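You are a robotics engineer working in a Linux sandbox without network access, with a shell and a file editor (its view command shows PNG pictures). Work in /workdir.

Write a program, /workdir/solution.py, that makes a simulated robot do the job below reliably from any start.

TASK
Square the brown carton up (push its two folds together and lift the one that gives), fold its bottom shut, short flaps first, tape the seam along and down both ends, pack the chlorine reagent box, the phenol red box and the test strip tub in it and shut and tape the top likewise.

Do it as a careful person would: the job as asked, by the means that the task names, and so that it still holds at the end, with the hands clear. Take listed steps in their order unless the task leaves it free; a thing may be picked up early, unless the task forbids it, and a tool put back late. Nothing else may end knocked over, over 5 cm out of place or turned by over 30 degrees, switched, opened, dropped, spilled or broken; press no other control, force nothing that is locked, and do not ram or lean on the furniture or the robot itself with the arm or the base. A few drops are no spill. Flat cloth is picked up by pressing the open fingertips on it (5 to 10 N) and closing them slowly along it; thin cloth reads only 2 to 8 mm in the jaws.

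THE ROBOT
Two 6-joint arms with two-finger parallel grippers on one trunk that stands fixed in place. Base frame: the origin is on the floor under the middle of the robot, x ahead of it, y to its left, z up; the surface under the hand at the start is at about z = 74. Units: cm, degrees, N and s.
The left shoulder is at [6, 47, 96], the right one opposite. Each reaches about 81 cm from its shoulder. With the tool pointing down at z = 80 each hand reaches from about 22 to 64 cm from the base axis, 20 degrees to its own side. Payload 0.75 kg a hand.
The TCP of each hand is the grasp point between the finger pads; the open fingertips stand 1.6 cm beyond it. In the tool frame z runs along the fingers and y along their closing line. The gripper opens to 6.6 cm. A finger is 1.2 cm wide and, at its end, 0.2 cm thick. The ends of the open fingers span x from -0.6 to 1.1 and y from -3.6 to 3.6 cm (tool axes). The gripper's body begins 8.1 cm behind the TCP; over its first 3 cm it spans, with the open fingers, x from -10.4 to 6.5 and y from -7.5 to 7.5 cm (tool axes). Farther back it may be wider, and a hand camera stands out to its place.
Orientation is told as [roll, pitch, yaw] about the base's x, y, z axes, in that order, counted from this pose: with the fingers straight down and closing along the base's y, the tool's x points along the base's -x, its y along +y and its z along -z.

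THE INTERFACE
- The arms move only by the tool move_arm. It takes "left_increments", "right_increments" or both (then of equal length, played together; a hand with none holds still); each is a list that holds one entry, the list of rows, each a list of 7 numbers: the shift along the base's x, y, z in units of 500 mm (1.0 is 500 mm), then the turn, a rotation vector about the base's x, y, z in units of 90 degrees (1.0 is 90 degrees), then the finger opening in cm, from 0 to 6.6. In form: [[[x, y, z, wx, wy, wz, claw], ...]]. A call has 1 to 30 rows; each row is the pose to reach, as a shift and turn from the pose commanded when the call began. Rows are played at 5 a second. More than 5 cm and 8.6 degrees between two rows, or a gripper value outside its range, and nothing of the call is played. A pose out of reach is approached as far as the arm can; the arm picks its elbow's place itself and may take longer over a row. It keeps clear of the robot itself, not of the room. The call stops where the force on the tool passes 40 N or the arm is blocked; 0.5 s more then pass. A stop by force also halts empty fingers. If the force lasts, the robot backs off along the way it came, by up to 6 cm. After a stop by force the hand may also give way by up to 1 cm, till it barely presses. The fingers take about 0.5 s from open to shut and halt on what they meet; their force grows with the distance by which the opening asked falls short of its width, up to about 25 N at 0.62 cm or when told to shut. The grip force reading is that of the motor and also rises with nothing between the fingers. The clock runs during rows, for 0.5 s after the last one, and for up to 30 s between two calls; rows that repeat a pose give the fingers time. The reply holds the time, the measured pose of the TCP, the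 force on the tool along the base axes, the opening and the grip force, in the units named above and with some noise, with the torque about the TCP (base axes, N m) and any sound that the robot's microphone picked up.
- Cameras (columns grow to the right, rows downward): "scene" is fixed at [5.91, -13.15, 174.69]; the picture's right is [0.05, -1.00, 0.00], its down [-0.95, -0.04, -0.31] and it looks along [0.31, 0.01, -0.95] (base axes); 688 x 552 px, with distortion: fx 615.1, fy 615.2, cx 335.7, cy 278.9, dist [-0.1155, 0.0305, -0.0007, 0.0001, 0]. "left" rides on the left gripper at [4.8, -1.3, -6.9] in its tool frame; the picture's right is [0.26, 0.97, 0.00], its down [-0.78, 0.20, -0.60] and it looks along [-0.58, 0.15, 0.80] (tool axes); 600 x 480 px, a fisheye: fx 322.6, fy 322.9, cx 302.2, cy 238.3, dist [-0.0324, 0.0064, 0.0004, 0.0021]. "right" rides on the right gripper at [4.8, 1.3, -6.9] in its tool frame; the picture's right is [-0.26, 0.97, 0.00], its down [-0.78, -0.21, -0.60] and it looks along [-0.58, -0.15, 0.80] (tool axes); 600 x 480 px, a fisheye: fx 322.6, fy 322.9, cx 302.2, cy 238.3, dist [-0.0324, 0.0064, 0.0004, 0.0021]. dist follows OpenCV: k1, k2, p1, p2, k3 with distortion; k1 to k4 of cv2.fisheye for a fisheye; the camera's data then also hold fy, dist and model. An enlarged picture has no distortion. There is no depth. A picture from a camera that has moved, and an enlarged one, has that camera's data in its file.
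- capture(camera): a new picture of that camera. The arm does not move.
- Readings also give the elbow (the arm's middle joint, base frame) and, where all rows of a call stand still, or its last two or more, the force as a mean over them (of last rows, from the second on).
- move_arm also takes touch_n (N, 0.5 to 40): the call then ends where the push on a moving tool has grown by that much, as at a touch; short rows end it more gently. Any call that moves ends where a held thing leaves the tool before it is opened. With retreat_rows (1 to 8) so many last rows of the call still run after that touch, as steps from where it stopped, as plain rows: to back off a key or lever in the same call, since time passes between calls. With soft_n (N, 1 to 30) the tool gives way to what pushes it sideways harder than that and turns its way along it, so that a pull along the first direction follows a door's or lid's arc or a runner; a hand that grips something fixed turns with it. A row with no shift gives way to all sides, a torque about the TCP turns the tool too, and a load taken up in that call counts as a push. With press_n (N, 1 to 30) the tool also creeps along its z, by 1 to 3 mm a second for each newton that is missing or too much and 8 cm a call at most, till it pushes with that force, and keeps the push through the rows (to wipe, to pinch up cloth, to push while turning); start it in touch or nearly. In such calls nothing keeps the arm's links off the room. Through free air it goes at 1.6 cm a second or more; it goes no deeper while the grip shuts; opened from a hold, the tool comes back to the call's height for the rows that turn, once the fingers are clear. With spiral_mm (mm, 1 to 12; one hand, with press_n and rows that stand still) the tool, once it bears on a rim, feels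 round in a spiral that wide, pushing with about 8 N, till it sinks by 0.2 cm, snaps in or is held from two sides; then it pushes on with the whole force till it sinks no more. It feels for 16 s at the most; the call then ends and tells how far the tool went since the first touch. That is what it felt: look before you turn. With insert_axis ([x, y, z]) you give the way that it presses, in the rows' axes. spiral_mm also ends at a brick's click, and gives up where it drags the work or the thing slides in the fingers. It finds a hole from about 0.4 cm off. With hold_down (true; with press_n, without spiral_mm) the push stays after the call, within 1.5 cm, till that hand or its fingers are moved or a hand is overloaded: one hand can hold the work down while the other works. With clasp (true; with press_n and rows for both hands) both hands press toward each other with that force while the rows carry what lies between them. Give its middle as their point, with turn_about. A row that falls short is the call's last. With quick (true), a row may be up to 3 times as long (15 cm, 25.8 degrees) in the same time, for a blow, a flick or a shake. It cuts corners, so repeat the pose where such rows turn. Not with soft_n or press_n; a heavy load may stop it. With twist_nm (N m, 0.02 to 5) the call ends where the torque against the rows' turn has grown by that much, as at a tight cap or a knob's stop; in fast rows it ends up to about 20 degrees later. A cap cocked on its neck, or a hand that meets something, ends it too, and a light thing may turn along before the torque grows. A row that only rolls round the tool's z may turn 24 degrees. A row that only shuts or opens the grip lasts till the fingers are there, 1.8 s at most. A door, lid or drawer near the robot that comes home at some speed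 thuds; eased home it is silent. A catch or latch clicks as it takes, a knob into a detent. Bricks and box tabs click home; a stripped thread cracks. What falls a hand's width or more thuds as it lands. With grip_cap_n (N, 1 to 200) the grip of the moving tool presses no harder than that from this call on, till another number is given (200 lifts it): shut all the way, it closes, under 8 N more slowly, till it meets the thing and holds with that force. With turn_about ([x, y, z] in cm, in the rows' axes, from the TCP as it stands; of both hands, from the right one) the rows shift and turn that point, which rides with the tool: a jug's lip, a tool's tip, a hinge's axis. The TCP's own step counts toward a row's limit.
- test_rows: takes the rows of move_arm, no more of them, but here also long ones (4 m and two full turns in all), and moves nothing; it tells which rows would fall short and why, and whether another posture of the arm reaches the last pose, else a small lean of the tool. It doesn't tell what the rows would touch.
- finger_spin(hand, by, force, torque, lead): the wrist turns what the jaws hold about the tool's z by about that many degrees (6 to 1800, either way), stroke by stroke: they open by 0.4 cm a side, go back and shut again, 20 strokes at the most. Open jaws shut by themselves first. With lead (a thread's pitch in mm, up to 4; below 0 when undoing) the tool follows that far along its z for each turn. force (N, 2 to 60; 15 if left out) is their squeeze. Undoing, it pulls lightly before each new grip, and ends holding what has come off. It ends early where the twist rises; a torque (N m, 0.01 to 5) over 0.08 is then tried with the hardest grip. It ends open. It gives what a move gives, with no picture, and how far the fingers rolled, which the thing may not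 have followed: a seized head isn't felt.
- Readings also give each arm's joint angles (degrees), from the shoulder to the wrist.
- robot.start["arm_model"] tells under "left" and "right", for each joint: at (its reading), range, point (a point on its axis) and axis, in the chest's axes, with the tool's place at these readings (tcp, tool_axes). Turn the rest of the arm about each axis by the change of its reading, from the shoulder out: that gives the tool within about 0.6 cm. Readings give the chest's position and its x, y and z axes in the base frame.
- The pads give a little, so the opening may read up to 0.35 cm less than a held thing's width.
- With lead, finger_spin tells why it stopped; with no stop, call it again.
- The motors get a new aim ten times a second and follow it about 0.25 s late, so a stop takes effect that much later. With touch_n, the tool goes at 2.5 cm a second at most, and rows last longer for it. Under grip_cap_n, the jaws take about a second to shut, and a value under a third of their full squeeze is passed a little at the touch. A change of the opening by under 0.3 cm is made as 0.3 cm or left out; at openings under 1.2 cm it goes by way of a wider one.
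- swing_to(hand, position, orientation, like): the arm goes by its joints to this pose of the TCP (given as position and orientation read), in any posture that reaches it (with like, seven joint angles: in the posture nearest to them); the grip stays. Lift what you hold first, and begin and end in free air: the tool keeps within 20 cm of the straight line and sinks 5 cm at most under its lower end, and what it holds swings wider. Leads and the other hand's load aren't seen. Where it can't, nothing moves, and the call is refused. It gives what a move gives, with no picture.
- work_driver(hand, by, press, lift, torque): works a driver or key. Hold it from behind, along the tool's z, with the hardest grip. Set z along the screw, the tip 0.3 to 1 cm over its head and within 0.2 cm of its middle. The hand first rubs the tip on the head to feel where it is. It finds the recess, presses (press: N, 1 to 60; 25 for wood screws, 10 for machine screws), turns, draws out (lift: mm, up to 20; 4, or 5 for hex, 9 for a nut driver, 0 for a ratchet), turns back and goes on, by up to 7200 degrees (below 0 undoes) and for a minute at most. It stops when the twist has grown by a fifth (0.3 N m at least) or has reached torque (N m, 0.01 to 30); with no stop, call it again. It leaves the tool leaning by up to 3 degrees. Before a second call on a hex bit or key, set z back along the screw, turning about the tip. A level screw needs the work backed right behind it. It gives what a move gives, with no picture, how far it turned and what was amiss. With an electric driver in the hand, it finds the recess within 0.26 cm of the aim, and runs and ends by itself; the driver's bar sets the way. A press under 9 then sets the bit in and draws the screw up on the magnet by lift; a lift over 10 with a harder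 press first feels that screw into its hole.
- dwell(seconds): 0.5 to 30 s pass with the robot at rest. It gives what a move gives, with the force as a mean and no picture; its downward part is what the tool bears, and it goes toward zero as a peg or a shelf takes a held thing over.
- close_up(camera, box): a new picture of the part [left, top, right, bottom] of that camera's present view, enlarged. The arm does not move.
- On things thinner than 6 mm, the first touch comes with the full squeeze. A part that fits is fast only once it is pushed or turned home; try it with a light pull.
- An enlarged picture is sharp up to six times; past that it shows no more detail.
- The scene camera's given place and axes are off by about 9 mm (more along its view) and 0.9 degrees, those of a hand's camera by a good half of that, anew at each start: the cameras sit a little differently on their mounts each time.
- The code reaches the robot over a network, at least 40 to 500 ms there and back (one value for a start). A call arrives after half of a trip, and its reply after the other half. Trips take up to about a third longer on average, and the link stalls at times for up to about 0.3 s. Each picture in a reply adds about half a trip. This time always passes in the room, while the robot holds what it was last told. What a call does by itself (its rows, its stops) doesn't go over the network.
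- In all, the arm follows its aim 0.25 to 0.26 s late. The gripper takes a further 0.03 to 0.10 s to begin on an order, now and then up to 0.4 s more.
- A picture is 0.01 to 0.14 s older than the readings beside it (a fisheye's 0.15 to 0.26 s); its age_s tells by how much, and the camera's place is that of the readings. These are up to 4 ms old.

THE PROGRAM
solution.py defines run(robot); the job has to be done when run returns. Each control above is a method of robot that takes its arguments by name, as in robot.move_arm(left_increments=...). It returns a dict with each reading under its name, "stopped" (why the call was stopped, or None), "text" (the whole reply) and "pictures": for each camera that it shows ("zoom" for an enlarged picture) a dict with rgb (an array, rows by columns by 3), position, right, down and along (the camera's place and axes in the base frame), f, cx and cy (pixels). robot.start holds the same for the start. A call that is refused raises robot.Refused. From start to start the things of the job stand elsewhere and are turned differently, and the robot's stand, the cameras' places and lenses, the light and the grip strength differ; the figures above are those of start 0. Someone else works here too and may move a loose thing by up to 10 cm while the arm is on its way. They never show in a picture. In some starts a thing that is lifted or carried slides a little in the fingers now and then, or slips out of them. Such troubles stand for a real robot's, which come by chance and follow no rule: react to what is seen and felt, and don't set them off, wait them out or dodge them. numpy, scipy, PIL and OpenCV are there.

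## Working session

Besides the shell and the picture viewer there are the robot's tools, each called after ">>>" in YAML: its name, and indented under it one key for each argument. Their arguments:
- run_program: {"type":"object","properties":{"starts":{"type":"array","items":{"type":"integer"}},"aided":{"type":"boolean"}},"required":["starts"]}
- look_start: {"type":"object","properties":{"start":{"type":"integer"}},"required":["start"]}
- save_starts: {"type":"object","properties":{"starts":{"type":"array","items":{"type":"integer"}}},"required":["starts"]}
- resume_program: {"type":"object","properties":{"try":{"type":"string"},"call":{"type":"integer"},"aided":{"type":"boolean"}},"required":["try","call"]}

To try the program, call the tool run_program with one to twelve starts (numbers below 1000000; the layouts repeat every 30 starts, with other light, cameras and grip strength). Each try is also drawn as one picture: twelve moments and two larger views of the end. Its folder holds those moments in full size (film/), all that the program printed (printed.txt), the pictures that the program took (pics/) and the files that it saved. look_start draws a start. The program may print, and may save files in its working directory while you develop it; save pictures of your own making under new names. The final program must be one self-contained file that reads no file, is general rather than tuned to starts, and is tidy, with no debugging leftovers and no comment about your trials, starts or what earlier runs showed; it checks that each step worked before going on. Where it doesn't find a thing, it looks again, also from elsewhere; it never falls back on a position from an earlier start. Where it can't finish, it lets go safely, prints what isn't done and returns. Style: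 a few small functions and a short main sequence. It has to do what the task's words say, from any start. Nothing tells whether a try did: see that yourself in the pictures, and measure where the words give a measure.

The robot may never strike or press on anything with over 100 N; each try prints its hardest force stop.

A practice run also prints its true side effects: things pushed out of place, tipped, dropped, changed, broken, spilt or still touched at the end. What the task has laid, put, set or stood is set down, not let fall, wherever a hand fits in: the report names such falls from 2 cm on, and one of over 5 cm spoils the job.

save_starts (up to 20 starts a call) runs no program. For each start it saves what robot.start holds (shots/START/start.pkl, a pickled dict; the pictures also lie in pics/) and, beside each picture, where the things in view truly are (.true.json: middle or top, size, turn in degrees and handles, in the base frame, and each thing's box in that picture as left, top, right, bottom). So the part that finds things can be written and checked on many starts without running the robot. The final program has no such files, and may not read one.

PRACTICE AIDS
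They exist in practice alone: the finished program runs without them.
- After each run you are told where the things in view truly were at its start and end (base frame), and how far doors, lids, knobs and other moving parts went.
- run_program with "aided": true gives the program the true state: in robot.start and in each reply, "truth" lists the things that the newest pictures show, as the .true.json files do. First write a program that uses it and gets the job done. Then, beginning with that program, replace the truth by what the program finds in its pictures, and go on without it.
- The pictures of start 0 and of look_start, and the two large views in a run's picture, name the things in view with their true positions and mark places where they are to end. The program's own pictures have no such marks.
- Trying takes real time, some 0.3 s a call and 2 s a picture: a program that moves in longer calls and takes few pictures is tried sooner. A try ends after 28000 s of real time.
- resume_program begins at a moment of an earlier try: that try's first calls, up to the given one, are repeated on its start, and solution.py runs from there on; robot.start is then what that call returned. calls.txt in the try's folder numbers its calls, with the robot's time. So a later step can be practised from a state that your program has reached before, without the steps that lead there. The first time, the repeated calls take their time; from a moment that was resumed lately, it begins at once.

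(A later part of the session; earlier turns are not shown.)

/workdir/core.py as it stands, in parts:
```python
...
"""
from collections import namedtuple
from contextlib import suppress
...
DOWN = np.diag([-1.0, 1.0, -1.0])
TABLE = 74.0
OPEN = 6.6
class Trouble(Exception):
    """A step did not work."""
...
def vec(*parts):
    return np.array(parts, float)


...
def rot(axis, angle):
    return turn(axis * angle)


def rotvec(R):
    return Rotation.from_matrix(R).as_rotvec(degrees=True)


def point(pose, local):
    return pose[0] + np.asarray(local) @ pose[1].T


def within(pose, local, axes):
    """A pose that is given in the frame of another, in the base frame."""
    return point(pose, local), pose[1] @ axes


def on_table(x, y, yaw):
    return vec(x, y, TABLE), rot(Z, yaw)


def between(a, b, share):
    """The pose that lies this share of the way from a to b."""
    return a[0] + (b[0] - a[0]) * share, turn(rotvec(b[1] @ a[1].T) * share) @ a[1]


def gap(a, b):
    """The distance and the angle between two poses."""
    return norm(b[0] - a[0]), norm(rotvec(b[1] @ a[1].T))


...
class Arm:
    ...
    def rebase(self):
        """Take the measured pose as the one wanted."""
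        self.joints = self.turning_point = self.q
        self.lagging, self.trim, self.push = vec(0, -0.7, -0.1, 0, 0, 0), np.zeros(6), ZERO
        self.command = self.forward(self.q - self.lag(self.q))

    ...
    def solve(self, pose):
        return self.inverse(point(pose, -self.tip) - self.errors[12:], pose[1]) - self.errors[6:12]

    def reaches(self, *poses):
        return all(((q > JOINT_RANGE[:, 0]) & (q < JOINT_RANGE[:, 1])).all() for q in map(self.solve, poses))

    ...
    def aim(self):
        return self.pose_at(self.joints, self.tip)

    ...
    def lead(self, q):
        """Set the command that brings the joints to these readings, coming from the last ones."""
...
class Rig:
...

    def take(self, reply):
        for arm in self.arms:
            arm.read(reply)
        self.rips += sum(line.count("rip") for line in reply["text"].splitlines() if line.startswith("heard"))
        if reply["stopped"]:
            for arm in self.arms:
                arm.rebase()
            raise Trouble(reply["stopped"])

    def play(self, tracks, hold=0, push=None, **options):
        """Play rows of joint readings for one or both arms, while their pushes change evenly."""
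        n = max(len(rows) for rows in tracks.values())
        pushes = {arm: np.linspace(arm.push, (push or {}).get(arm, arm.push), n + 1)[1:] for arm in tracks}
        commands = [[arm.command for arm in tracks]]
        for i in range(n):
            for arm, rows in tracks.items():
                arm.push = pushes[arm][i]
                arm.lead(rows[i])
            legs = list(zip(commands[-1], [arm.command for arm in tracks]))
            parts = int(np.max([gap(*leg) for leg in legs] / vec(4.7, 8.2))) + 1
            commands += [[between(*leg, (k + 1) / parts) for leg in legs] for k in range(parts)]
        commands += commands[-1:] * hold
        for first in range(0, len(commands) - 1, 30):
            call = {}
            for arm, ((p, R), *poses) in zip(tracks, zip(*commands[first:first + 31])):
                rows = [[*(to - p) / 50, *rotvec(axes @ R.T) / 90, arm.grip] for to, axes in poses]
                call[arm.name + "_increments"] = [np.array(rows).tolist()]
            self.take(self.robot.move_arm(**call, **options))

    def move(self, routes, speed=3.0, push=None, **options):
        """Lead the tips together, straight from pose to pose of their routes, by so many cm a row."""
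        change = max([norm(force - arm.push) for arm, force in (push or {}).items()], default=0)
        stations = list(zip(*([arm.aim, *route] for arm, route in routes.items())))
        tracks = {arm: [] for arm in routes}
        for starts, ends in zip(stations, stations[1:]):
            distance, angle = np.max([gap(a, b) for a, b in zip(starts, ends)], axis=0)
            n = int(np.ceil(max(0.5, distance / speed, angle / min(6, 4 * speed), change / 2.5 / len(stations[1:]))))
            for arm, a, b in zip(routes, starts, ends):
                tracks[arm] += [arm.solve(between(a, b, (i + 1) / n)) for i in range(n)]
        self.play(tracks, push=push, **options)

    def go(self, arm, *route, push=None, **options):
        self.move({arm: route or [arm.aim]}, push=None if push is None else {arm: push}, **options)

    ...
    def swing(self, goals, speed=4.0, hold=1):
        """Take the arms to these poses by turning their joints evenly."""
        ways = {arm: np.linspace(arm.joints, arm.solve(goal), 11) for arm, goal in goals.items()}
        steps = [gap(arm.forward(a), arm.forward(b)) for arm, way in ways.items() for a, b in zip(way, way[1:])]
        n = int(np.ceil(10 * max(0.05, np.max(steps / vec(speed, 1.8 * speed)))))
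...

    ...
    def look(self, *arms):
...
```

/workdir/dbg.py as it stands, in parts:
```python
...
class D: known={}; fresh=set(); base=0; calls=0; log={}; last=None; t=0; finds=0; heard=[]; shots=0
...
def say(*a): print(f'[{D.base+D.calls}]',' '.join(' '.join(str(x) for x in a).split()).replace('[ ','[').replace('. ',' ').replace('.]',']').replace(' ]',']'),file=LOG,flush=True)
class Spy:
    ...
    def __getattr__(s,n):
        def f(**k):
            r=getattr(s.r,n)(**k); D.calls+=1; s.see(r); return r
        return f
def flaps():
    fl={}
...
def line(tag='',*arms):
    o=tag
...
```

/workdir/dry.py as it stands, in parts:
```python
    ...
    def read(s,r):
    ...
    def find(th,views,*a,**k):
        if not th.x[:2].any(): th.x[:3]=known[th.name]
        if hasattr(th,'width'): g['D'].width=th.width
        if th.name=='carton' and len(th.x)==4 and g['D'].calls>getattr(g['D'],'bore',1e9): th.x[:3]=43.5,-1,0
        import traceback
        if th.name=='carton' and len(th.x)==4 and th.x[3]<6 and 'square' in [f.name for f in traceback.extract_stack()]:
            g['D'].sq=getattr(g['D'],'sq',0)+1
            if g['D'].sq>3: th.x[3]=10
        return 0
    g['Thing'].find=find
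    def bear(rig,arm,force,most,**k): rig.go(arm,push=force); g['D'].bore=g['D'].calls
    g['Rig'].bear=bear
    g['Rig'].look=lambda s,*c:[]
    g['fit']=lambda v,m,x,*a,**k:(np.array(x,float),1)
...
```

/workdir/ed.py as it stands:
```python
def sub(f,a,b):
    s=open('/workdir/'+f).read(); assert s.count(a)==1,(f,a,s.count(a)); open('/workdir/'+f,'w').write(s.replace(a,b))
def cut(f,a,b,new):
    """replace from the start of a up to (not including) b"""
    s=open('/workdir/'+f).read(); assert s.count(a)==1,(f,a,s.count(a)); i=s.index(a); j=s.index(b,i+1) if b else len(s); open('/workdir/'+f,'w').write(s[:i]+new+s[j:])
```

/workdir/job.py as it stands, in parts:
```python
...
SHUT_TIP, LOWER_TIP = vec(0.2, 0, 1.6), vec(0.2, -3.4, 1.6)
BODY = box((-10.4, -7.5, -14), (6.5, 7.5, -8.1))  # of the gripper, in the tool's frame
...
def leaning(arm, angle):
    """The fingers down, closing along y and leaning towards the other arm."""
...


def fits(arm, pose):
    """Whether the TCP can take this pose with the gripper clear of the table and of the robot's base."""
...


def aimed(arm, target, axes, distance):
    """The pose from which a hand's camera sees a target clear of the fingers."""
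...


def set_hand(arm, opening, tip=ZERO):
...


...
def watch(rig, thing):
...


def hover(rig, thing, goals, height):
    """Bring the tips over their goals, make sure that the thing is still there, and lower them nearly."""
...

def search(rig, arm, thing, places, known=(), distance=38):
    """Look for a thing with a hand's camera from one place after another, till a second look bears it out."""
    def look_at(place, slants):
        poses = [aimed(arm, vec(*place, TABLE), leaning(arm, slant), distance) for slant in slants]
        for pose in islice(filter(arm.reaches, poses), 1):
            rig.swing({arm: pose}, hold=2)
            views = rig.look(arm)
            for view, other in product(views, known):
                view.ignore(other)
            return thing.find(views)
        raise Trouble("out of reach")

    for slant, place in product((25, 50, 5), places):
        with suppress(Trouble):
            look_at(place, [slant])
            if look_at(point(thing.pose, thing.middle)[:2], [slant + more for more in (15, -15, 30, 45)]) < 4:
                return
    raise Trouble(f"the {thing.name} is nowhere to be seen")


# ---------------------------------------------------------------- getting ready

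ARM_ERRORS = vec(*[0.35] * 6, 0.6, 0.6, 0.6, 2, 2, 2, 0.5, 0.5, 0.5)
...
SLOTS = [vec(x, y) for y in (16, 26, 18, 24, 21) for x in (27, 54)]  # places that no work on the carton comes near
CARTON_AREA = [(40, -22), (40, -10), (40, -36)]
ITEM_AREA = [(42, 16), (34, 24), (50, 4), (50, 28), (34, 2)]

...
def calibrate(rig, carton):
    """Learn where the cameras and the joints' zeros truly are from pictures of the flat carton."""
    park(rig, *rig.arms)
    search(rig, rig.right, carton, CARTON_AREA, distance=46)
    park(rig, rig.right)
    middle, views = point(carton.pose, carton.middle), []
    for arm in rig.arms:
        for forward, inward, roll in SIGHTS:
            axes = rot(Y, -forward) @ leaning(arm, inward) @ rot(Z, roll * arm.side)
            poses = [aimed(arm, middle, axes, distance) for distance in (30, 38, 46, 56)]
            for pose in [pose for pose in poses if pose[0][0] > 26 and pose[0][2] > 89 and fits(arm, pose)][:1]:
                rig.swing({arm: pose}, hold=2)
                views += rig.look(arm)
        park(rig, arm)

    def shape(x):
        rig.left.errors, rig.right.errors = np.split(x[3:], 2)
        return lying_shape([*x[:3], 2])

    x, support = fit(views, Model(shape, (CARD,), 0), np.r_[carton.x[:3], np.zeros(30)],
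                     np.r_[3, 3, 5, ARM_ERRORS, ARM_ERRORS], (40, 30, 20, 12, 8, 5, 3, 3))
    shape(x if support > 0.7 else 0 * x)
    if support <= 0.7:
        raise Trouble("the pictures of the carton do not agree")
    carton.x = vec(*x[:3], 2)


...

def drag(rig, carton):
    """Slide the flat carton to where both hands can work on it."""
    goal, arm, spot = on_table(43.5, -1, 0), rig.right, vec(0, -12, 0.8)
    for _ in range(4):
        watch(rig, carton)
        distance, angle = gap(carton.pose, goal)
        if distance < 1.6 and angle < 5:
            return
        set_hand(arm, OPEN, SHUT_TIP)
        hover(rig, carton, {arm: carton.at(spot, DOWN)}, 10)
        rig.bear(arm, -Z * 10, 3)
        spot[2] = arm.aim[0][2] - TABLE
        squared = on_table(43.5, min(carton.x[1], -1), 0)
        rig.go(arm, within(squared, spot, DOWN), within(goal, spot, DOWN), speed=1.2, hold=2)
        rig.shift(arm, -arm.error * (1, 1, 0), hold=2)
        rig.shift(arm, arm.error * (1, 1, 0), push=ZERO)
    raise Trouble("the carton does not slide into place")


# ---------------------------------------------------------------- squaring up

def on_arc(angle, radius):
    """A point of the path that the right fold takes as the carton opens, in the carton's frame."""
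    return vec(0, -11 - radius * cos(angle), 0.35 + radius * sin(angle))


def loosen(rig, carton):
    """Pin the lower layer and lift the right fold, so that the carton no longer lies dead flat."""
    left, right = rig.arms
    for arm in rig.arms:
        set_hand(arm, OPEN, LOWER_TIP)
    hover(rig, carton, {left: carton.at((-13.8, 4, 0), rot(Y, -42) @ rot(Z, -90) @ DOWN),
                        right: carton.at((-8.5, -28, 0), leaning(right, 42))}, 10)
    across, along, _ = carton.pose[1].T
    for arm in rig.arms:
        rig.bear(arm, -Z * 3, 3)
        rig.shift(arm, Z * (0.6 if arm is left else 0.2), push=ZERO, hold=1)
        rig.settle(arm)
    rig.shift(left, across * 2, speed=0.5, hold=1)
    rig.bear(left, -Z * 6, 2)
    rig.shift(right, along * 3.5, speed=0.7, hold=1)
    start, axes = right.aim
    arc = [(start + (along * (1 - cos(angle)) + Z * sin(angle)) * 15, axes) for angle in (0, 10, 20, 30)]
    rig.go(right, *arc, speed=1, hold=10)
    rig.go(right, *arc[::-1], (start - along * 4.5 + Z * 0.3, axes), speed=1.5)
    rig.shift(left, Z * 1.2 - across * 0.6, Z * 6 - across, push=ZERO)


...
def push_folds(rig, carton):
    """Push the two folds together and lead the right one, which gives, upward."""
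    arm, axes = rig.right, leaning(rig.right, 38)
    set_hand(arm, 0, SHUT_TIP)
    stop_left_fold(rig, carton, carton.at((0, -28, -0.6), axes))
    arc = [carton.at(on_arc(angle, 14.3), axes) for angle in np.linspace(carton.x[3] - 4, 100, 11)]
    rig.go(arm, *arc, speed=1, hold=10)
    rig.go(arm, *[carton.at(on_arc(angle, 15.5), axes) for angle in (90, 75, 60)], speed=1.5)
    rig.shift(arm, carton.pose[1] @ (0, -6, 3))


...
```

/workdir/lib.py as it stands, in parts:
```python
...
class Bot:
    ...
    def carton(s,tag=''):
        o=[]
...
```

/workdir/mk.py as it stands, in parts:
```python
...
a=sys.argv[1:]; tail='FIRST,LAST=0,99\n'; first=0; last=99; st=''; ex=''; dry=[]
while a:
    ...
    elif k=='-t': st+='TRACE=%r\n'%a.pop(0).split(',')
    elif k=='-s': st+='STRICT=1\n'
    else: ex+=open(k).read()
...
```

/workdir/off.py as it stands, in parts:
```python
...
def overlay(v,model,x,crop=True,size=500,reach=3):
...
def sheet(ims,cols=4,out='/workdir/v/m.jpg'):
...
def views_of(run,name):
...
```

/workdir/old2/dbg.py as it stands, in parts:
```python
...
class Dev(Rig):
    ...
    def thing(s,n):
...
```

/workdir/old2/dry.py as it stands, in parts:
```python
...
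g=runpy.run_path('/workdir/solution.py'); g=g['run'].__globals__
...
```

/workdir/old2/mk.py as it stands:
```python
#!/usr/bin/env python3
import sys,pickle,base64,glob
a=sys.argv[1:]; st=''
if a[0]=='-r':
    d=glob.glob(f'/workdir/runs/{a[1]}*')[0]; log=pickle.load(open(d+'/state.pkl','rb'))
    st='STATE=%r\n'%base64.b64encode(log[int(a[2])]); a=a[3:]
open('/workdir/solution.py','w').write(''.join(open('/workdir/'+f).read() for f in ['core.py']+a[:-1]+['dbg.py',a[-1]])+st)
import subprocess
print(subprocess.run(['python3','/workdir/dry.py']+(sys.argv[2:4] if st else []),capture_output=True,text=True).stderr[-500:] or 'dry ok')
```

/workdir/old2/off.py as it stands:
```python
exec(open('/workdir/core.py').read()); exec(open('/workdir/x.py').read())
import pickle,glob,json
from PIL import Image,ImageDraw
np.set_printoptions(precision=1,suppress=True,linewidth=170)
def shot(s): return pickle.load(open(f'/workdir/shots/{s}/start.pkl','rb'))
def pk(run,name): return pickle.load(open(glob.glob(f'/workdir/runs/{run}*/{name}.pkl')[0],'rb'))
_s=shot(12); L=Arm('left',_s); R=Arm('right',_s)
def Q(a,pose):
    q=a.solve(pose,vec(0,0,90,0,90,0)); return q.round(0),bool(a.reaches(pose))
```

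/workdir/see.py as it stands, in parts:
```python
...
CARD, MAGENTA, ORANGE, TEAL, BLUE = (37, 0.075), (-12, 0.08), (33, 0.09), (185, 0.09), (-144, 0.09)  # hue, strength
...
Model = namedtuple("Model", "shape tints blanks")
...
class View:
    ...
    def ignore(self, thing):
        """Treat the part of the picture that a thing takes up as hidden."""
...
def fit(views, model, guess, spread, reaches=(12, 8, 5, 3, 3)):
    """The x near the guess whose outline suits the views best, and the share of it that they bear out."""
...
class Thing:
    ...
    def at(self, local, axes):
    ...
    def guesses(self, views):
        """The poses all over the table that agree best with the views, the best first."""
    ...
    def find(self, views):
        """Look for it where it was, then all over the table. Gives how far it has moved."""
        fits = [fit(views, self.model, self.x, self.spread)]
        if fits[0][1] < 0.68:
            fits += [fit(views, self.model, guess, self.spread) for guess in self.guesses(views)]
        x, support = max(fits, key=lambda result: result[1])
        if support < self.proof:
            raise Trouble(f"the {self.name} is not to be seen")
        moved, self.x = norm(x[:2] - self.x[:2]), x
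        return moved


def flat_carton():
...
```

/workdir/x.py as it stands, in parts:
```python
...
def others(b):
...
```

```bash
cd /workdir && python3 - <<'E'
from ed import *
cut('job.py','def search(','# ---------------------------------------------------------------- getting','''def survey(rig, arm, place, leans, known=(), distance=38):
    """Pictures of a place on the table with the hand leaning forward and inward, the known things left out."""
    views = []
    for forward, inward in leans:
        pose = aimed(arm, vec(*place, TABLE), rot(Y, -forward) @ leaning(arm, inward), distance)
        if fits(arm, pose):
            rig.swing({arm: pose}, hold=2)
            views += rig.look(arm)
    for view, other in product(views, known):
        view.ignore(other)
    return views


def search(rig, arm, thing, places, known=()):
    """Look for a thing from one place after another, and then at it from all sides."""
    leans = [(0, 25), (0, 55), (35, 10), (0, -5)]
    for lean, place in product(leans, places):
        with suppress(Trouble):
            thing.find(survey(rig, arm, place, [lean], known))
            return thing.find(survey(rig, arm, thing.x[:2], leans, known))
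    raise Trouble(f"the {thing.name} is nowhere to be seen")


''')
sub('see.py','''        fits = [fit(views, self.model, self.x, self.spread)]
        if fits[0][1] < 0.68:''','''        fits = [fit(views, self.model, self.x, self.spread) if views else (self.x, 0)]
        if views and fits[0][1] < 0.68:''')
sub('job.py','''    search(rig, rig.right, carton, CARTON_AREA, distance=46)
''','''    views = [view for y in (-30, -18, -6) for view in survey(rig, rig.right, (36, y), [(0, 25)], distance=46)]
    carton.x = carton.guesses(views)[0]
''')
sub('job.py','CARTON_AREA = [(40, -22), (40, -10), (40, -36)]\n','')
sub('job.py','np.r_[3, 3, 5, ARM_ERRORS','np.r_[5, 5, 8, ARM_ERRORS')
cut('job.py','def drag(','# ---------------------------------------------------------------- squaring','''def drag(rig, carton):
    """Slide the flat carton to where both hands can work on it."""
    def finger(arm, pose, height=0.8):
        return within(pose, (0, 11 * arm.side - 6, height), leaning(arm, 30))

    goal = on_table(44.2, -1, 0)
    for _ in range(4):
        watch(rig, carton)
        distance, angle = gap(carton.pose, goal)
        if distance < 1.5 and abs(carton.x[0] - 44.2) < 1 and angle < 4:
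            return
        arms = [arm for arm in rig.arms if arm.reaches(finger(arm, carton.pose), finger(arm, carton.pose, 6))]
        for arm in arms:
            set_hand(arm, 0, SHUT_TIP)
        hover(rig, carton, {arm: finger(arm, carton.pose) for arm in arms}, 5)
        for arm in arms:
            rig.bear(arm, -Z * 6, 3)
        stations = on_table(44.2, min(carton.x[1], -1), 0), goal
        rig.move({arm: [finger(arm, pose, arm.aim[0][2] - TABLE) for pose in stations] for arm in arms},
                 speed=1.2, hold=2)
    raise Trouble("the carton does not slide into place")


''')
sub('job.py','rot(Y, -42) @ rot(Z, -90) @ DOWN),','rot(Z, -15) @ rot(Y, -36) @ rot(Z, -90) @ DOWN),')
sub('job.py','''    arc = [carton.at(on_arc(angle, 14.3), axes) for angle in np.linspace(carton.x[3] - 4, 100, 11)]''','''    arc = [carton.at(on_arc(angle, 13.9) + Y * 0.7, axes) for angle in np.linspace(carton.x[3] - 4, 100, 11)]''')
sub('job.py','''    rig.go(arm, *[carton.at(on_arc(angle, 15.5), axes) for angle in (90, 75, 60)], speed=1.5)''','''    rig.go(arm, *[carton.at(on_arc(angle, 15), axes) for angle in (90, 75, 60)], speed=1.5)''')
cut('core.py','    def take(self, reply):','    def move(self, routes','''    def take(self, reply):
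        for arm in self.arms:
            arm.read(reply)
        self.rips += sum(line.count("rip") for line in reply["text"].splitlines() if line.startswith("heard"))
        if reply["stopped"] and "left the tool" not in reply["stopped"]:
            for arm in self.arms:
                arm.rebase()
            raise Trouble(reply["stopped"])

    def send(self, arms, commands, **options):
        """Go on from the first of these commands through the others. Something sliding off a finger is no hindrance."""
        steps = commands[:1]
        for command in commands[1:]:
            legs = list(zip(steps[-1], command))
            parts = int(np.max([gap(*leg) for leg in legs] / vec(4.7, 8.2))) + 1
            steps += [[between(*leg, (k + 1) / parts) for leg in legs] for k in range(parts)]
        while steps[1:]:
            call = {}
            for arm, ((p, R), *poses) in zip(arms, zip(*steps[:31])):
                rows = [[*(to - p) / 50, *rotvec(axes @ R.T) / 90, arm.grip] for to, axes in poses]
                call[arm.name + "_increments"] = [np.array(rows).tolist()]
            reply = self.robot.move_arm(**call, **options)
            self.take(reply)
            if reply["stopped"]:
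                row = re.search(r"row (\\d+)", reply["stopped"])
                rest = steps[int(row[1]) if row else len(rows):]
                return self.send(arms, [[arm.forward(arm.q) for arm in arms], *rest], **options)
            steps = steps[30:]

    def play(self, tracks, hold=0, push=None, **options):
        """Play rows of joint readings for one or both arms, while their pushes change evenly."""
        n = max(len(rows) for rows in tracks.values())
        pushes = {arm: np.linspace(arm.push, (push or {}).get(arm, arm.push), n + 1)[1:] for arm in tracks}
        commands = [[arm.command for arm in tracks]]
        for i in range(n):
            for arm, rows in tracks.items():
                arm.push = pushes[arm][i]
                arm.lead(rows[i])
            commands.append([arm.command for arm in tracks])
        self.send(list(tracks), commands + commands[-1:] * hold, **options)

''')
sub('core.py','from collections import namedtuple','import re\nfrom collections import namedtuple')
sub('dry.py',"    g['Thing'].find=find\n","    g['Thing'].find=find\n    def guesses(th,views): find(th,views); return [th.x]\n    g['Thing'].guesses=guesses\n")
sub('dry.py',"th.x[:3]=43.5,-1,0","th.x[:3]=44.2,-1,0")
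sub('dbg.py',"r=getattr(s.r,n)(**k); D.calls+=1;","r=getattr(s.r,n)(**k); D.calls+=1\n            if D.calls>globals().get('CAP',1e9): say('CAP'); raise SystemExit\n           ")
sub('mk.py',"    elif k=='-s':","    elif k=='-c': st+='CAP=%d\\n'%int(a.pop(0))\n    elif k=='-s':")
E
python3 mk.py -s -c 330 -t loosen,push_folds,overbend,stop_left_fold,drag; python3 dry.py $(seq 0 29) 2>&1 | grep -v "== end" | head -20; python3 - <<'E'
exec(open('/workdir/off.py').read()); exec(open('/workdir/job.py').read())
for lean,yaw in ((42,0),(36,-15),(33,-25)):
  for cx in (43,44.2):
    Rr=rot(Z,yaw)@rot(Y,-lean)@rot(Z,-90)@DOWN; p=vec(cx-13.8,3,74)-Rr@LOWER_TIP; P=point((p,Rr),BODY); print(lean,yaw,cx,fits(L,(p,Rr)),P[np.argsort(P[:,0])[:4]].round(1).tolist(),L.solve((p,Rr)).round())
E
```

```text
12
 dry
 ['[110] == end t=0']
 CLEAR left ['drag', 'hover', 'swing'] [35.   1.6 81.2] 78.1 25.8 45.7
 CLEAR right ['drag', 'hover', 'swing'] [ 39.9 -21.5  81.2] 78.1 33.0 52.9
 
0
 dry
 CLEAR left ['drag', 'hover', 'swing'] [36.7 -7.2 81.2] 78.1 29.8 50.6
 CLEAR right ['drag', 'hover', 'swing'] [ 29.8 -29.8  81.2] 78.1 19.6 40.4
1
 dry
 CLEAR right ['drag', 'hover', 'swing'] [ 39.3 -34.5  81.2] 78.1 32.8 49.7
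2
 dry
 CLEAR left ['drag', 'hover', 'swing'] [33.2 -8.1 81.2] 78.1 21.1 43.5
 CLEAR right ['drag', 'hover', 'swing'] [ 44.2 -28.9  81.2] 78.1 37.3 59.8
3
 dry
 CLEAR left ['drag', 'hover', 'swing'] [36.2 -1.5 81.2] 78.1 24.8 46.7
 CLEAR right ['drag', 'hover', 'swing'] [ 45.8 -23.1  81.2] 78.1 38.9 60.8
4
 dry
 CLEAR right ['drag', 'hover', 'swing'] [ 31.5 -33.7  81.2] 78.1 21.1 42.1
5
 dry
42 0 43 False [[15.7, -7.6, 82.8], [15.7, 9.3, 82.8], [19.7, 9.3, 78.5], [19.7, -7.6, 78.5]] [ 76.  43.  93. -59.  49.  28.]
42 0 44.2 False [[16.9, -7.6, 82.8], [16.9, 9.3, 82.8], [20.9, 9.3, 78.5], [20.9, -7.6, 78.5]] [ 74.  43.  92. -59.  49.  27.]
36 -15 43 False [[14.4, -4.0, 84.2], [17.7, -4.9, 79.4], [18.8, 12.3, 84.2], [22.1, 11.4, 79.4]] [ 72.  39.  98. -58.  36.  13.]
36 -15 44.2 False [[15.6, -4.0, 84.2], [18.9, -4.9, 79.4], [20.0, 12.3, 84.2], [23.3, 11.4, 79.4]] [ 70.  39.  97. -57.  35.  12.]
33 -25 43 False [[13.9, -1.6, 84.9], [16.8, -2.9, 79.9], [21.0, 13.8, 84.9], [24.0, 12.4, 79.9]] [ 70.  37. 100. -54.  28.   0.]
33 -25 44.2 False [[15.1, -1.6, 84.9], [18.0, -2.9, 79.9], [22.2, 13.8, 84.9], [25.2, 12.4, 79.9]] [ 68.  38.  99. -53.  28.  -2.]
```

```bash
cd /workdir && python3 - <<'E'
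from ed import *
sub('job.py','rot(Z, -15) @ rot(Y, -36) @ rot(Z, -90) @ DOWN),','rot(Y, -35) @ rot(Z, -90) @ DOWN),')
sub('job.py','(0, 11 * arm.side - 6, height), leaning(arm, 30))','(0, 10 * arm.side - 4, height), leaning(arm, 15 + 15 * arm.side))')
sub('job.py','''        for arm in arms:
            set_hand(arm, 0, SHUT_TIP)
        hover(rig, carton, {arm: finger(arm, carton.pose) for arm in arms}, 5)''','''        for arm in arms:
            set_hand(arm, 0 if arm is rig.left else OPEN, SHUT_TIP)
        hover(rig, carton, {arm: finger(arm, carton.pose) for arm in arms}, 8)''')
sub('job.py',"finger(arm, carton.pose, 6))]","finger(arm, carton.pose, 9))]")
E
python3 mk.py -s -c 330 -t loosen,push_folds,overbend,stop_left_fold,drag; python3 dry.py $(seq 0 29) 2>&1 | grep -v "== end" | head -20
```

```text
12 dry ['[110] == end t=0']
 
1
 dry
 [79] RANGE left [51 72 27 21 59 44] ['run', 'attempt', 'drag', 'move']
7
 dry
 [80] RANGE left [51 72 27 21 59 44] ['run', 'attempt', 'drag', 'move']
10
 dry
 [79] RANGE left [52 71 29 21 57 46] ['run', 'attempt', 'drag', 'move']
18
 dry
 [82] RANGE left [52 72 26 20 58 48] ['run', 'attempt', 'drag', 'move']
21
 dry
 [81] RANGE left [51 72 27 21 59 44] ['run', 'attempt', 'drag', 'move']
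22
 dry
 [78] RANGE left [50 74 23 21 61 44] ['run', 'attempt', 'drag', 'move']
```

>>> run_program:
  starts: [12,5,28]
  aided: true

```text
start 12: the program ran to its end; ended at 532 s after 300 calls; force stops 0; side effects: none; picture: runs/070_start12/film.png
truly, at the start (base frame, cm): brown carton middle [36.0, -4.1, 74.2], turned -78.0 degrees; chlorine reagent box middle [42.6, 20.5, 75.7], turned -34.0 degrees; brown carton inside top [31.6, -5.0, 81.8], turned -78.0 degrees; phenol red box middle [31.6, 26.9, 75.5], turned 141.0 degrees; test strip tub middle [55.7, 16.3, 76.2], turned -112.0 degrees; brown carton left bottom flap middle [26.9, -2.5, 74.8], turned to 0.0 degrees (shut 90.0, open 0.0); brown carton left top flap middle [43.5, 1.1, 74.8], turned to 0.0 degrees (shut 90.0, open 0.0); brown carton front bottom flap middle [27.3, -6.0, 74.2], turned to 0.0 degrees (shut 90.0, open 0.0); brown carton left wall middle [35.2, -0.7, 74.8], turned to 2.0 degrees (shut 90.0, open 0.0); brown carton back bottom flap middle [30.5, -20.6, 75.1], turned to 0.0 degrees (shut 90.0, open 0.0); brown carton back wall middle [39.2, -18.7, 75.1], turned to 178.0 degrees (shut 90.0, open 0.0); brown carton front top flap middle [44.7, -2.2, 74.2], turned to 0.0 degrees (shut 90.0, open 0.0); brown carton back top flap middle [47.9, -16.8, 75.1], turned to 0.0 degrees (shut 90.0, open 0.0)
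truly, at the end (base frame, cm): brown carton middle [45.8, 3.2, 74.2], turned -88.0 degrees; chlorine reagent box middle [28.0, 16.3, 75.7], turned 0.0 degrees; phenol red box middle [27.8, 26.1, 75.5], turned -179.0 degrees; test strip tub middle [55.7, 22.1, 76.2], turned -112.0 degrees; brown carton back bottom flap middle [37.0, 2.6, 89.6], turned to -0.5 degrees (shut 90.0, open 0.0); brown carton left bottom flap middle [37.0, 13.9, 81.9], turned to 0.7 degrees (shut 90.0, open 0.0); brown carton back wall middle [45.8, 2.9, 89.5], turned to 91.0 degrees (shut 90.0, open 0.0); brown carton left wall middle [45.5, 14.2, 81.9], turned to 89.0 degrees (shut 90.0, open 0.0); brown carton right bottom flap middle [37.7, -8.4, 81.8], turned to 0.7 degrees (shut 90.0, open 0.0); brown carton back top flap middle [54.7, 3.2, 89.5], turned to 0.0 degrees (shut 90.0, open 0.0); brown carton left top flap middle [54.0, 14.4, 81.9], turned to 0.8 degrees (shut 90.0, open 0.0); brown carton right wall middle [46.2, -8.1, 81.9], turned to 89.0 degrees (shut 90.0, open 0.0); brown carton right top flap middle [54.7, -7.9, 81.8], turned to -0.2 degrees (shut 90.0, open 0.0); blue tape gun middle [39.7, -50.7, 76.9], turned 2.0 degrees; brown carton front bottom flap middle [37.0, 2.9, 74.2], turned to 0.0 degrees (shut 90.0, open 0.0)
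truly, parts that move: brown carton left bottom flap turns from 90 (shut) to 0 (open) degrees: 0 at the start, 0 to 1.5 on the way, 0.7 at the end; brown carton left top flap turns from 90 (shut) to 0 (open) degrees: 0 at the start, 0 to 0.8 on the way, 0.8 at the end; brown carton front bottom flap turns from 90 (shut) to 0 (open) degrees: 0 at the start, -0.2 to 0 on the way, 0 at the end; brown carton left wall turns from 90 (shut) to 0 (open) degrees: 2 at the start, 2 to 135 on the way, 89 at the end; brown carton back bottom flap turns from 90 (shut) to 0 (open) degrees: 0 at the start, -0.6 to 0 on the way, -0.5 at the end; brown carton back wall turns from 90 (shut) to 0 (open) degrees: 178 at the start, 45 to 178 on the way, 91 at the end; brown carton front top flap turns from 90 (shut) to 0 (open) degrees: 0 at the start, 0 to 0.2 on the way, 0.1 at the end; brown carton back top flap turns from 90 (shut) to 0 (open) degrees: 0 at the start, 0 to 0 on the way, 0 at the end

start 5: the program ran to its end; ended at 340 s after 195 calls; force stops 0; side effects: test carton back is still touched; test carton left is still touched; picture: runs/070_start5/film.png
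truly, at the start (base frame, cm): brown carton middle [36.6, -23.1, 74.2], turned -78.0 degrees; chlorine reagent box middle [47.1, 4.1, 75.7], turned 170.0 degrees; brown carton inside top [32.2, -24.0, 81.8], turned -78.0 degrees; phenol red box middle [52.5, 18.3, 75.5], turned 120.0 degrees; test strip tub middle [30.7, 0.6, 76.2], turned -172.0 degrees; brown carton back wall middle [39.8, -37.7, 75.1], turned to 178.0 degrees (shut 90.0, open 0.0); brown carton back top flap middle [48.5, -35.8, 75.1], turned to 0.0 degrees (shut 90.0, open 0.0); brown carton back bottom flap middle [31.1, -39.6, 75.1], turned to 0.0 degrees (shut 90.0, open 0.0); blue tape gun middle [45.9, -61.9, 76.9], turned 16.0 degrees; brown carton front top flap middle [45.2, -21.1, 74.2], turned to 0.0 degrees (shut 90.0, open 0.0); brown carton left wall middle [35.8, -19.6, 74.8], turned to 2.0 degrees (shut 90.0, open 0.0); brown carton front bottom flap middle [27.9, -25.0, 74.2], turned to 0.0 degrees (shut 90.0, open 0.0); brown carton left top flap middle [44.1, -17.8, 74.8], turned to 0.0 degrees (shut 90.0, open 0.0); brown carton left bottom flap middle [27.5, -21.5, 74.8], turned to 0.0 degrees (shut 90.0, open 0.0); leaflet middle [71.5, -23.9, 87.3], turned -92.0 degrees
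truly, at the end (base frame, cm): brown carton middle [45.4, -1.5, 74.2], turned -87.0 degrees; chlorine reagent box middle [27.7, 16.5, 75.7], turned 0.0 degrees; brown carton inside top [40.9, -1.8, 81.8], turned -87.0 degrees; phenol red box middle [54.2, 16.8, 75.5], turned 0.0 degrees; test strip tub middle [27.5, 26.4, 76.2], turned -138.0 degrees; brown carton back wall middle [46.3, -16.5, 75.1], turned to 178.0 degrees (shut 90.0, open 0.0); brown carton left wall middle [45.1, 2.0, 74.8], turned to 2.0 degrees (shut 90.0, open 0.0); brown carton back bottom flap middle [37.4, -17.0, 75.1], turned to 0.0 degrees (shut 90.0, open 0.0); brown carton left bottom flap middle [36.7, 1.5, 74.8], turned to 0.0 degrees (shut 90.0, open 0.0); brown carton left top flap middle [53.6, 2.5, 74.8], turned to 0.0 degrees (shut 90.0, open 0.0); brown carton back top flap middle [55.1, -15.9, 75.1], turned to 0.0 degrees (shut 90.0, open 0.0); brown carton front bottom flap middle [36.5, -2.0, 74.2], turned to 0.0 degrees (shut 90.0, open 0.0); brown carton front top flap middle [54.2, -1.0, 74.2], turned to 0.0 degrees (shut 90.0, open 0.0); leaflet middle [71.5, -23.9, 87.3], turned -92.0 degrees
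truly, parts that move: brown carton back wall turns from 90 (shut) to 0 (open) degrees: 178 at the start, 178 to 178 on the way, 178 at the end; brown carton back top flap turns from 90 (shut) to 0 (open) degrees: 0 at the start, 0 to 0 on the way, 0 at the end; brown carton back bottom flap turns from 90 (shut) to 0 (open) degrees: 0 at the start, 0 to 0 on the way, 0 at the end; brown carton front top flap turns from 90 (shut) to 0 (open) degrees: 0 at the start, 0 to 0 on the way, 0 at the end; brown carton left wall turns from 90 (shut) to 0 (open) degrees: 2 at the start, 2 to 2 on the way, 2 at the end; brown carton front bottom flap turns from 90 (shut) to 0 (open) degrees: 0 at the start, 0 to 0 on the way, 0 at the end; brown carton left top flap turns from 90 (shut) to 0 (open) degrees: 0 at the start, 0 to 0 on the way, 0 at the end; brown carton left bottom flap turns from 90 (shut) to 0 (open) degrees: 0 at the start, 0 to 0 on the way, 0 at the end

start 28: the program ran to its end; ended at 98 s after 52 calls; force stops 0; side effects: none; picture: runs/070_start28/film.png
truly, at the start (base frame, cm): brown carton middle [34.4, -10.8, 74.2], turned -56.0 degrees; chlorine reagent box middle [28.3, 16.6, 75.7], turned -123.0 degrees; brown carton inside top [30.7, -13.3, 81.8], turned -56.0 degrees; phenol red box middle [39.0, 33.8, 75.5], turned 96.0 degrees; test strip tub middle [50.1, 11.0, 76.2], turned -36.0 degrees; brown carton left bottom flap middle [25.4, -12.6, 74.8], turned to 0.0 degrees (shut 90.0, open 0.0); brown carton left wall middle [32.5, -7.9, 74.8], turned to 2.0 degrees (shut 90.0, open 0.0); brown carton front bottom flap middle [27.0, -15.8, 74.2], turned to 0.0 degrees (shut 90.0, open 0.0); brown carton left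 top flap middle [39.5, -3.2, 74.8], turned to 0.0 degrees (shut 90.0, open 0.0); brown carton front top flap middle [41.8, -5.9, 74.2], turned to 0.0 degrees (shut 90.0, open 0.0); brown carton back bottom flap middle [35.4, -28.2, 75.1], turned to 0.0 degrees (shut 90.0, open 0.0); brown carton back wall middle [42.7, -23.3, 75.1], turned to 178.0 degrees (shut 90.0, open 0.0); brown carton back top flap middle [50.1, -18.3, 75.1], turned to 0.0 degrees (shut 90.0, open 0.0)
truly, at the end (base frame, cm): brown carton middle [34.4, -10.8, 74.2], turned -56.0 degrees; chlorine reagent box middle [28.3, 16.6, 75.7], turned -123.0 degrees; brown carton inside top [30.7, -13.3, 81.8], turned -56.0 degrees; phenol red box middle [39.0, 33.8, 75.5], turned 96.0 degrees; test strip tub middle [50.1, 11.0, 76.2], turned -36.0 degrees; blue tape gun middle [47.5, -45.3, 76.9], turned -11.0 degrees; brown carton back bottom flap middle [35.4, -28.2, 75.1], turned to 0.0 degrees (shut 90.0, open 0.0); brown carton back wall middle [42.7, -23.3, 75.1], turned to 178.0 degrees (shut 90.0, open 0.0)
truly, parts that move: brown carton left bottom flap turns from 90 (shut) to 0 (open) degrees: 0 at the start, 0 to 0 on the way, 0 at the end; brown carton left wall turns from 90 (shut) to 0 (open) degrees: 2 at the start, 2 to 2 on the way, 2 at the end; brown carton front bottom flap turns from 90 (shut) to 0 (open) degrees: 0 at the start, 0 to 0 on the way, 0 at the end; brown carton left top flap turns from 90 (shut) to 0 (open) degrees: 0 at the start, 0 to 0 on the way, 0 at the end; brown carton front top flap turns from 90 (shut) to 0 (open) degrees: 0 at the start, 0 to 0 on the way, 0 at the end; brown carton back bottom flap turns from 90 (shut) to 0 (open) degrees: 0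 at the start, 0 to 0 on the way, 0 at the end; brown carton back wall turns from 90 (shut) to 0 (open) degrees: 178 at the start, 178 to 178 on the way, 178 at the end; brown carton back top flap turns from 90 (shut) to 0 (open) degrees: 0 at the start, 0 to 0 on the way, 0 at the end
```

```bash
cd /workdir; for s in 12 5 28; do echo "#### $s"; grep -v '|' runs/070_start$s/log.txt | cut -c1-130 | awk '/== 2/{p=1} p||/TROUB|NOT|calib|17[0-9]\.[0-9]\]/' | head -32; done
```

```text
#### 12
[52] calib 0.99 21 L [-0.6 0.6 0.5 -0.2 -0 -0.1 -0.2 -0.2 0.1 0.7 2.9 1.2 0.4 -0.1 -0.3] R [-0.8 -0.3 0.4 -0 -0.5 -0.1 0.7 -0.3 -0
[54] find chlori l [43.4 22.7 145.5] err [0.8 2.2 179.5] s0.61 moved 49.0
[64] find phenol l [29.1 24.8 317.4] err [-2.5 -2.1 176.4] s0.73 moved 38.3
[115] == 2 slide the carton into place t=228
[119] find carton lr [35.3 -4.2 12.1 1.6] err [-0.7 -0.1 0.1] s0.98 moved 0.0 W=2
[122] find carton lr [35.5 -4.1 12.1 1.8] err [-0.5 0 0.1] s0.93 moved 0.2 W=2
[138] find carton lr [43.7 -2.2 5 1.4] err [-0.7 -0.1 0] s0.98 moved 8.4 W=2
[141] find carton lr [44 -2.2 4.9 1.9] err [-0.4 -0.1 -0.1] s0.95 moved 0.3 W=2
[157] find carton lr [44.1 -1.9 3.7 1.4] err [-0.7 -0.2 -0.3] s0.98 moved 0.3 W=2
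[157] == 3 square the carton up t=289
[161] find carton lr [44.1 -1.9 3.7 1.5] err [-0.7 -0.2 -0.3] s0.98 moved 0.0 W=2
[165] find carton lr [44.1 -1.9 3.7 1.2] err [-0.7 -0.2 -0.3] s0.98 moved 0.0 W=2
[168] find carton lr [44.2 -1.8 3.5 2.2] err [-0.6 -0.1 -0.5] s0.97 moved 0.1 W=2
[200] find carton lr [44.6 -1.2 2 6.9] err [-0.8 -0.1 0] s0.97 moved 0.8 W=8 lb=1 rb=1
[203] find carton lr [44.8 -1.1 1.7 7.8] err [-0.6 0 -0.3] s0.92 moved 0.2 W=8 lb=1 rb=1
[220] find carton lr [44.8 -0.3 2.4 19.4] err [-0.7 -0 0.4] s0.95 moved 0.8 W=20 rb=1
[223] find carton lr [44.7 -0.4 2.6 20.5] err [-0.8 -0.1 0.6] s0.77 moved 0.1 W=20 rb=1
[240] find carton lr [44.9 0.8 2.3 21] err [-0.7 0 0.3] s0.95 moved 1.2 W=22
[243] find carton lr [44.6 0.7 2.9 22] err [-1 -0.1 0.9] s0.76 moved 0.2 W=22
[259] find carton lr [45 2.3 2 30.8] err [-0.7 0.1 0] s0.94 moved 1.7 W=31
[262] find carton lr [45.1 2.2 2.1 31.7] err [-0.6 0 0.1] s0.80 moved 0.1 W=31
[274] STOP stopped in row 13 (right hand): the held thing left the tool; the commanded pose is now the measured one
[281] find carton lr [45.2 3.1 3 85.1] err [-0.8 -0 -0] s0.92 moved 0.9 W=85
[284] find carton lr [45.4 3.2 2.8 86.2] err [-0.6 0.1 -0.2] s0.81 moved 0.2 W=85
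[300] find carton lr [45.2 3.3 1.8 88.3] err [-0.6 0.1 -0.2] s0.89 moved 0.3 W=89 lt=1
[300] == end t=531
#### 5
[46] calib 0.98 18 L [-0.3 0.6 0.3 -0.3 0.7 -0 -0.1 -0.3 0.6 1.6 2.3 -0.7 0.7 -0.2 -0.5] R [0.1 0.2 0.5 0.2 -0.3 0 1.7 0.4 0.1 -7.
[124] == 2 slide the carton into place t=237
[128] find carton lr [36.1 -23.7 11.5 0.2] err [-0.5 -0.6 -0.5] s0.94 moved 0.1 W=2
[131] find carton lr [35.8 -23.5 12.4 1.8] err [-0.8 -0.4 0.4] s0.92 moved 0.3 W=2
[142] find carton lr [43 -3 10 0.2] err [-0.6 -0.7 -0] s0.80 moved 21.7 W=2
[145] find carton lr [43.3 -2.8 9.7 1.9] err [-0.3 -0.5 -0.3] s0.90 moved 0.4 W=2
[161] find carton lr [44.1 -2.4 5.6 0.2] err [-0.6 -0.7 -0.4] s0.82 moved 0.9 W=2
[164] find carton lr [44.5 -2.2 5.2 1.8] err [-0.2 -0.5 -0.8] s0.92 moved 0.4 W=2
[180] find carton lr [44.7 -2.1 4.6 0.2] err [-0.6 -0.8 -0.4] s0.82 moved 0.2 W=2
[183] find carton lr [45 -1.9 4.4 2] err [-0.3 -0.6 -0.6] s0.93 moved 0.4 W=2
[195] TROUBLE the carton does not slide into place ['drag']
[195] L[44 4.7 74.5] e[-0.2 -0.3 0] F[7 -8 -2] w0.0 R[44.7 -15.8 75.6] e[0.5 -0.8 0] F[-6 -8 11] C[45.4, -1.5, 74.2] y-87 t0 W=2
#### 28
[52] calib 0.35 21 L [-0.5 0.1 0.3 0.2 -0.5 -0.2 -1.4 0.5 0.1 4.1 1.9 5.5 0.9 -0.3 0.3] R [0.2 0.3 -0.2 -0.2 -0.3 0 0.7 -0.2 -0.1 
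[52] TROUBLE the pictures of the carton do not agree ['calibrate']
```

```bash
cd /workdir && grep '|' runs/070_start12/log.txt | awk -F'[][]' '($2>209 && $2<216) || ($2>230 && $2<236) || ($2>268 && $2<297)' | cut -c1-150; cat > an24.py <<'E'
from off import *
V,d=views_of('070_start28','calib'); t=d['known']['brown carton']; arms={v.arm.name:v.arm for v in V}
print(t['centre'],t['yaw'],len(V))
M=Model(lying_shape,(CARD,),0)
for a in arms.values(): a.errors=np.zeros(15)
print([np.round(c,1) for c in flat_carton().guesses(V[10:13])])
sheet([overlay(v,M,[34.3,-10.8,33.5,2],crop=False,size=330) for v in V[::2][:10]],5)
E
python3 an24.py
```

```text
[210] stop_l:bear(left, -Z * 3,| L[-0.51 11.83 -0.11] e[-0.3 0 0.2] F[-13 11 16] w0.0 C [0.6 -0 0.3] z74.2 t0 W=8 lb=1 rb=1
[211] stop_l:bear(left, -Z * 3,| L[-0.48 11.82 -0.12] e[-0.3 0 0.5] F[-17 15 23] w0.0 C [0.6 -0 0.3] z74.2 t0 W=8 lb=1 rb=1
[212] stop_l:bear(left, -Z * 3,| L[-0.49 11.81 -0.08] e[-0.3 0 0] F[5 -1 -2] w0.0 C [0.6 -0 0.3] z74.2 t0 W=8 lb=1 rb=1
[214] push_f:go(arm, *arc, spee| R[1.02 -8.95 14.22] e[1 -1.1 0.2] F[-7 -8 4] w0.0 C [1 2.2 3.3] z78.7 t24 W=58 rb=1
[215] push_f:go(arm, *[carton.a| R[0.13 -18.64 13.4] e[0.1 -0.1 0.1] F[10 3 -4] w0.0 C [0.6 1.4 1.3] z76.3 t11 W=39 rb=1
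[231] stop_l:bear(left, -Z * 3,| L[-0.03 12.02 -0.1] e[-0.2 0.1 0.3] F[-12 10 16] w0.0 C [0.8 0 -0.6] z74.2 t0 W=20 rb=1
[232] stop_l:bear(left, -Z * 3,| L[-0.04 12.04 -0.07] e[-0.2 0.1 0] F[4 -2 -5] w0.0 C [0.8 0 -0.6] z74.2 t0 W=20 rb=1
[234] push_f:go(arm, *arc, spee| R[1.02 -9.05 14.07] e[1 -1.2 0] F[-6 -8 3] w0.0 C [1.3 2.2 1.4] z78.6 t23 W=57 rb=1
[235] push_f:go(arm, *[carton.a| R[-0.09 -18.61 13.36] e[-0.1 -0.1 0] F[11 3 -4] w0.0 C [1 1.4 -0.6] z76.1 t10 W=40 rb=1
[269] stop_l:bear(left, -Z * 3,| L[-0.09 12.17 -0.09] e[-0.1 0.1 -0.2] F[-4 4 6] w0.0 C [0.6 -0 -0.1] z74.2 t0 W=31
[270] stop_l:bear(left, -Z * 3,| L[-0.06 12.15 -0.11] e[-0 0.1 0.3] F[-11 10 18] w0.0 C [0.6 -0 -0.1] z74.2 t0 W=31
[271] stop_l:bear(left, -Z * 3,| L[-0.09 12.19 -0.08] e[-0.1 0.1 0] F[1 -1 -2] w0.0 C [0.6 -0 -0.1] z74.2 t0 W=31
[272] overbe:go(arm, *[corner(a| R[0.45 -12.06 16.15] e[0.5 -0.5 1] F[-4 -6 13] w2.34 C [1.1 1.6 0.9] z74.2 t0 W=82
[273] overbe:shift(rig.left, ca| L[0.06 26.08 16.83] e[0.1 0 -0.1] F[0 -0 -5] w0.0 C [1.1 1.6 0.9] z74.2 t0 W=82
[275] overbe:go(arm, *[corner(a| R[-0.12 -1.39 12.81] e[-0.1 0.4 0.6] F[-7 -7 -1] w2.22 C [0.6 -0.3 0.9] z74.2 t0 W=134
[276] overbe:go(arm, *[corner(a| R[0.42 -12.32 17.01] e[0.4 0 1.1] F[12 5 -3] w2.22 C [1 0.9 0.9] z74.2 t0 W=86
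[277] overbe:go(arm, backed(arm| R[0.42 -15.7 20.76] e[0.4 0 1.2] F[11 5 -3] w2.22 C [1 0.9 0.9] z74.2 t0 W=85
[285] stop_l:r(rig, carton, {le| L[-0.35 11.89 1.44] e[-0.1 0 -0.1] F[-5 3 5] w0.0 R[-0.37 -14.85 20.11] e[-0.2 0.2 0.1] F[0 1 3] w2.24 C [0.6 -0.1 0.
[287] stop_l:bear(left, -Z * 3,| L[-0.09 11.92 0.85] e[0.1 0.1 -0.2] F[-2 0 4] w0.0 C [0.6 -0.1 0.2] z74.2 t0 W=85
[288] stop_l:bear(left, -Z * 3,| L[-0.18 11.93 0.32] e[0.1 0.1 -0.2] F[-3 2 4] w0.0 C [0.6 -0.1 0.2] z74.2 t0 W=85
[289] stop_l:bear(left, -Z * 3,| L[-0.22 11.97 -0.11] e[0 0.1 -0.1] F[-7 5 10] w0.0 C [0.6 -0.1 0.2] z74.2 t0 W=85
[290] stop_l:bear(left, -Z * 3,| L[-0.19 11.95 -0.13] e[0 0.1 0.3] F[-14 8 17] w0.0 C [0.6 -0.1 0.2] z74.2 t0 W=85
[291] stop_l:bear(left, -Z * 3,| L[-0.2 11.96 -0.1] e[0 0.1 0] F[6 -3 -4] w0.0 C [0.6 -0.1 0.2] z74.2 t0 W=85
[292] overbe:go(arm, *[corner(a| R[0.12 -11 16.3] e[0.1 0.5 1.2] F[1 1 11] w2.34 C [0.6 -0.1 0.2] z74.2 t0 W=94
[293] overbe:shift(rig.left, ca| L[-0.21 25.79 16.91] e[0 -0.1 0] F[0 -1 -5] w0.0 C [0.6 -0.1 0.2] z74.2 t0 W=94
[294] overbe:go(arm, *[corner(a| R[0.52 -0.65 12.68] e[0.5 0.1 1.4] F[-1 -3 10] w2.24 C [0.6 -0.1 0.2] z74.2 t0 W=135 lt=1
[295] overbe:go(arm, *[corner(a| R[-0.2 -11.9 16.35] e[-0.2 0.5 0.5] F[9 6 -0] w2.26 C [0.6 -0.1 0.2] z74.2 t0 W=91 lt=1
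[296] overbe:go(arm, backed(arm| R[0.01 -15.63 19.54] e[0 0.1 -0] F[10 5 -2] w2.24 C [0.6 -0.1 0.2] z74.2 t0 W=89 lt=1
[34.4, -10.8, 74.2] -56.0 21
[array([35.3, -6.9, 30. , 11. ]), array([36. , -7.4, 30. ,  8. ]), array([36.5, -7.2, 28. ,  8. ])]
```

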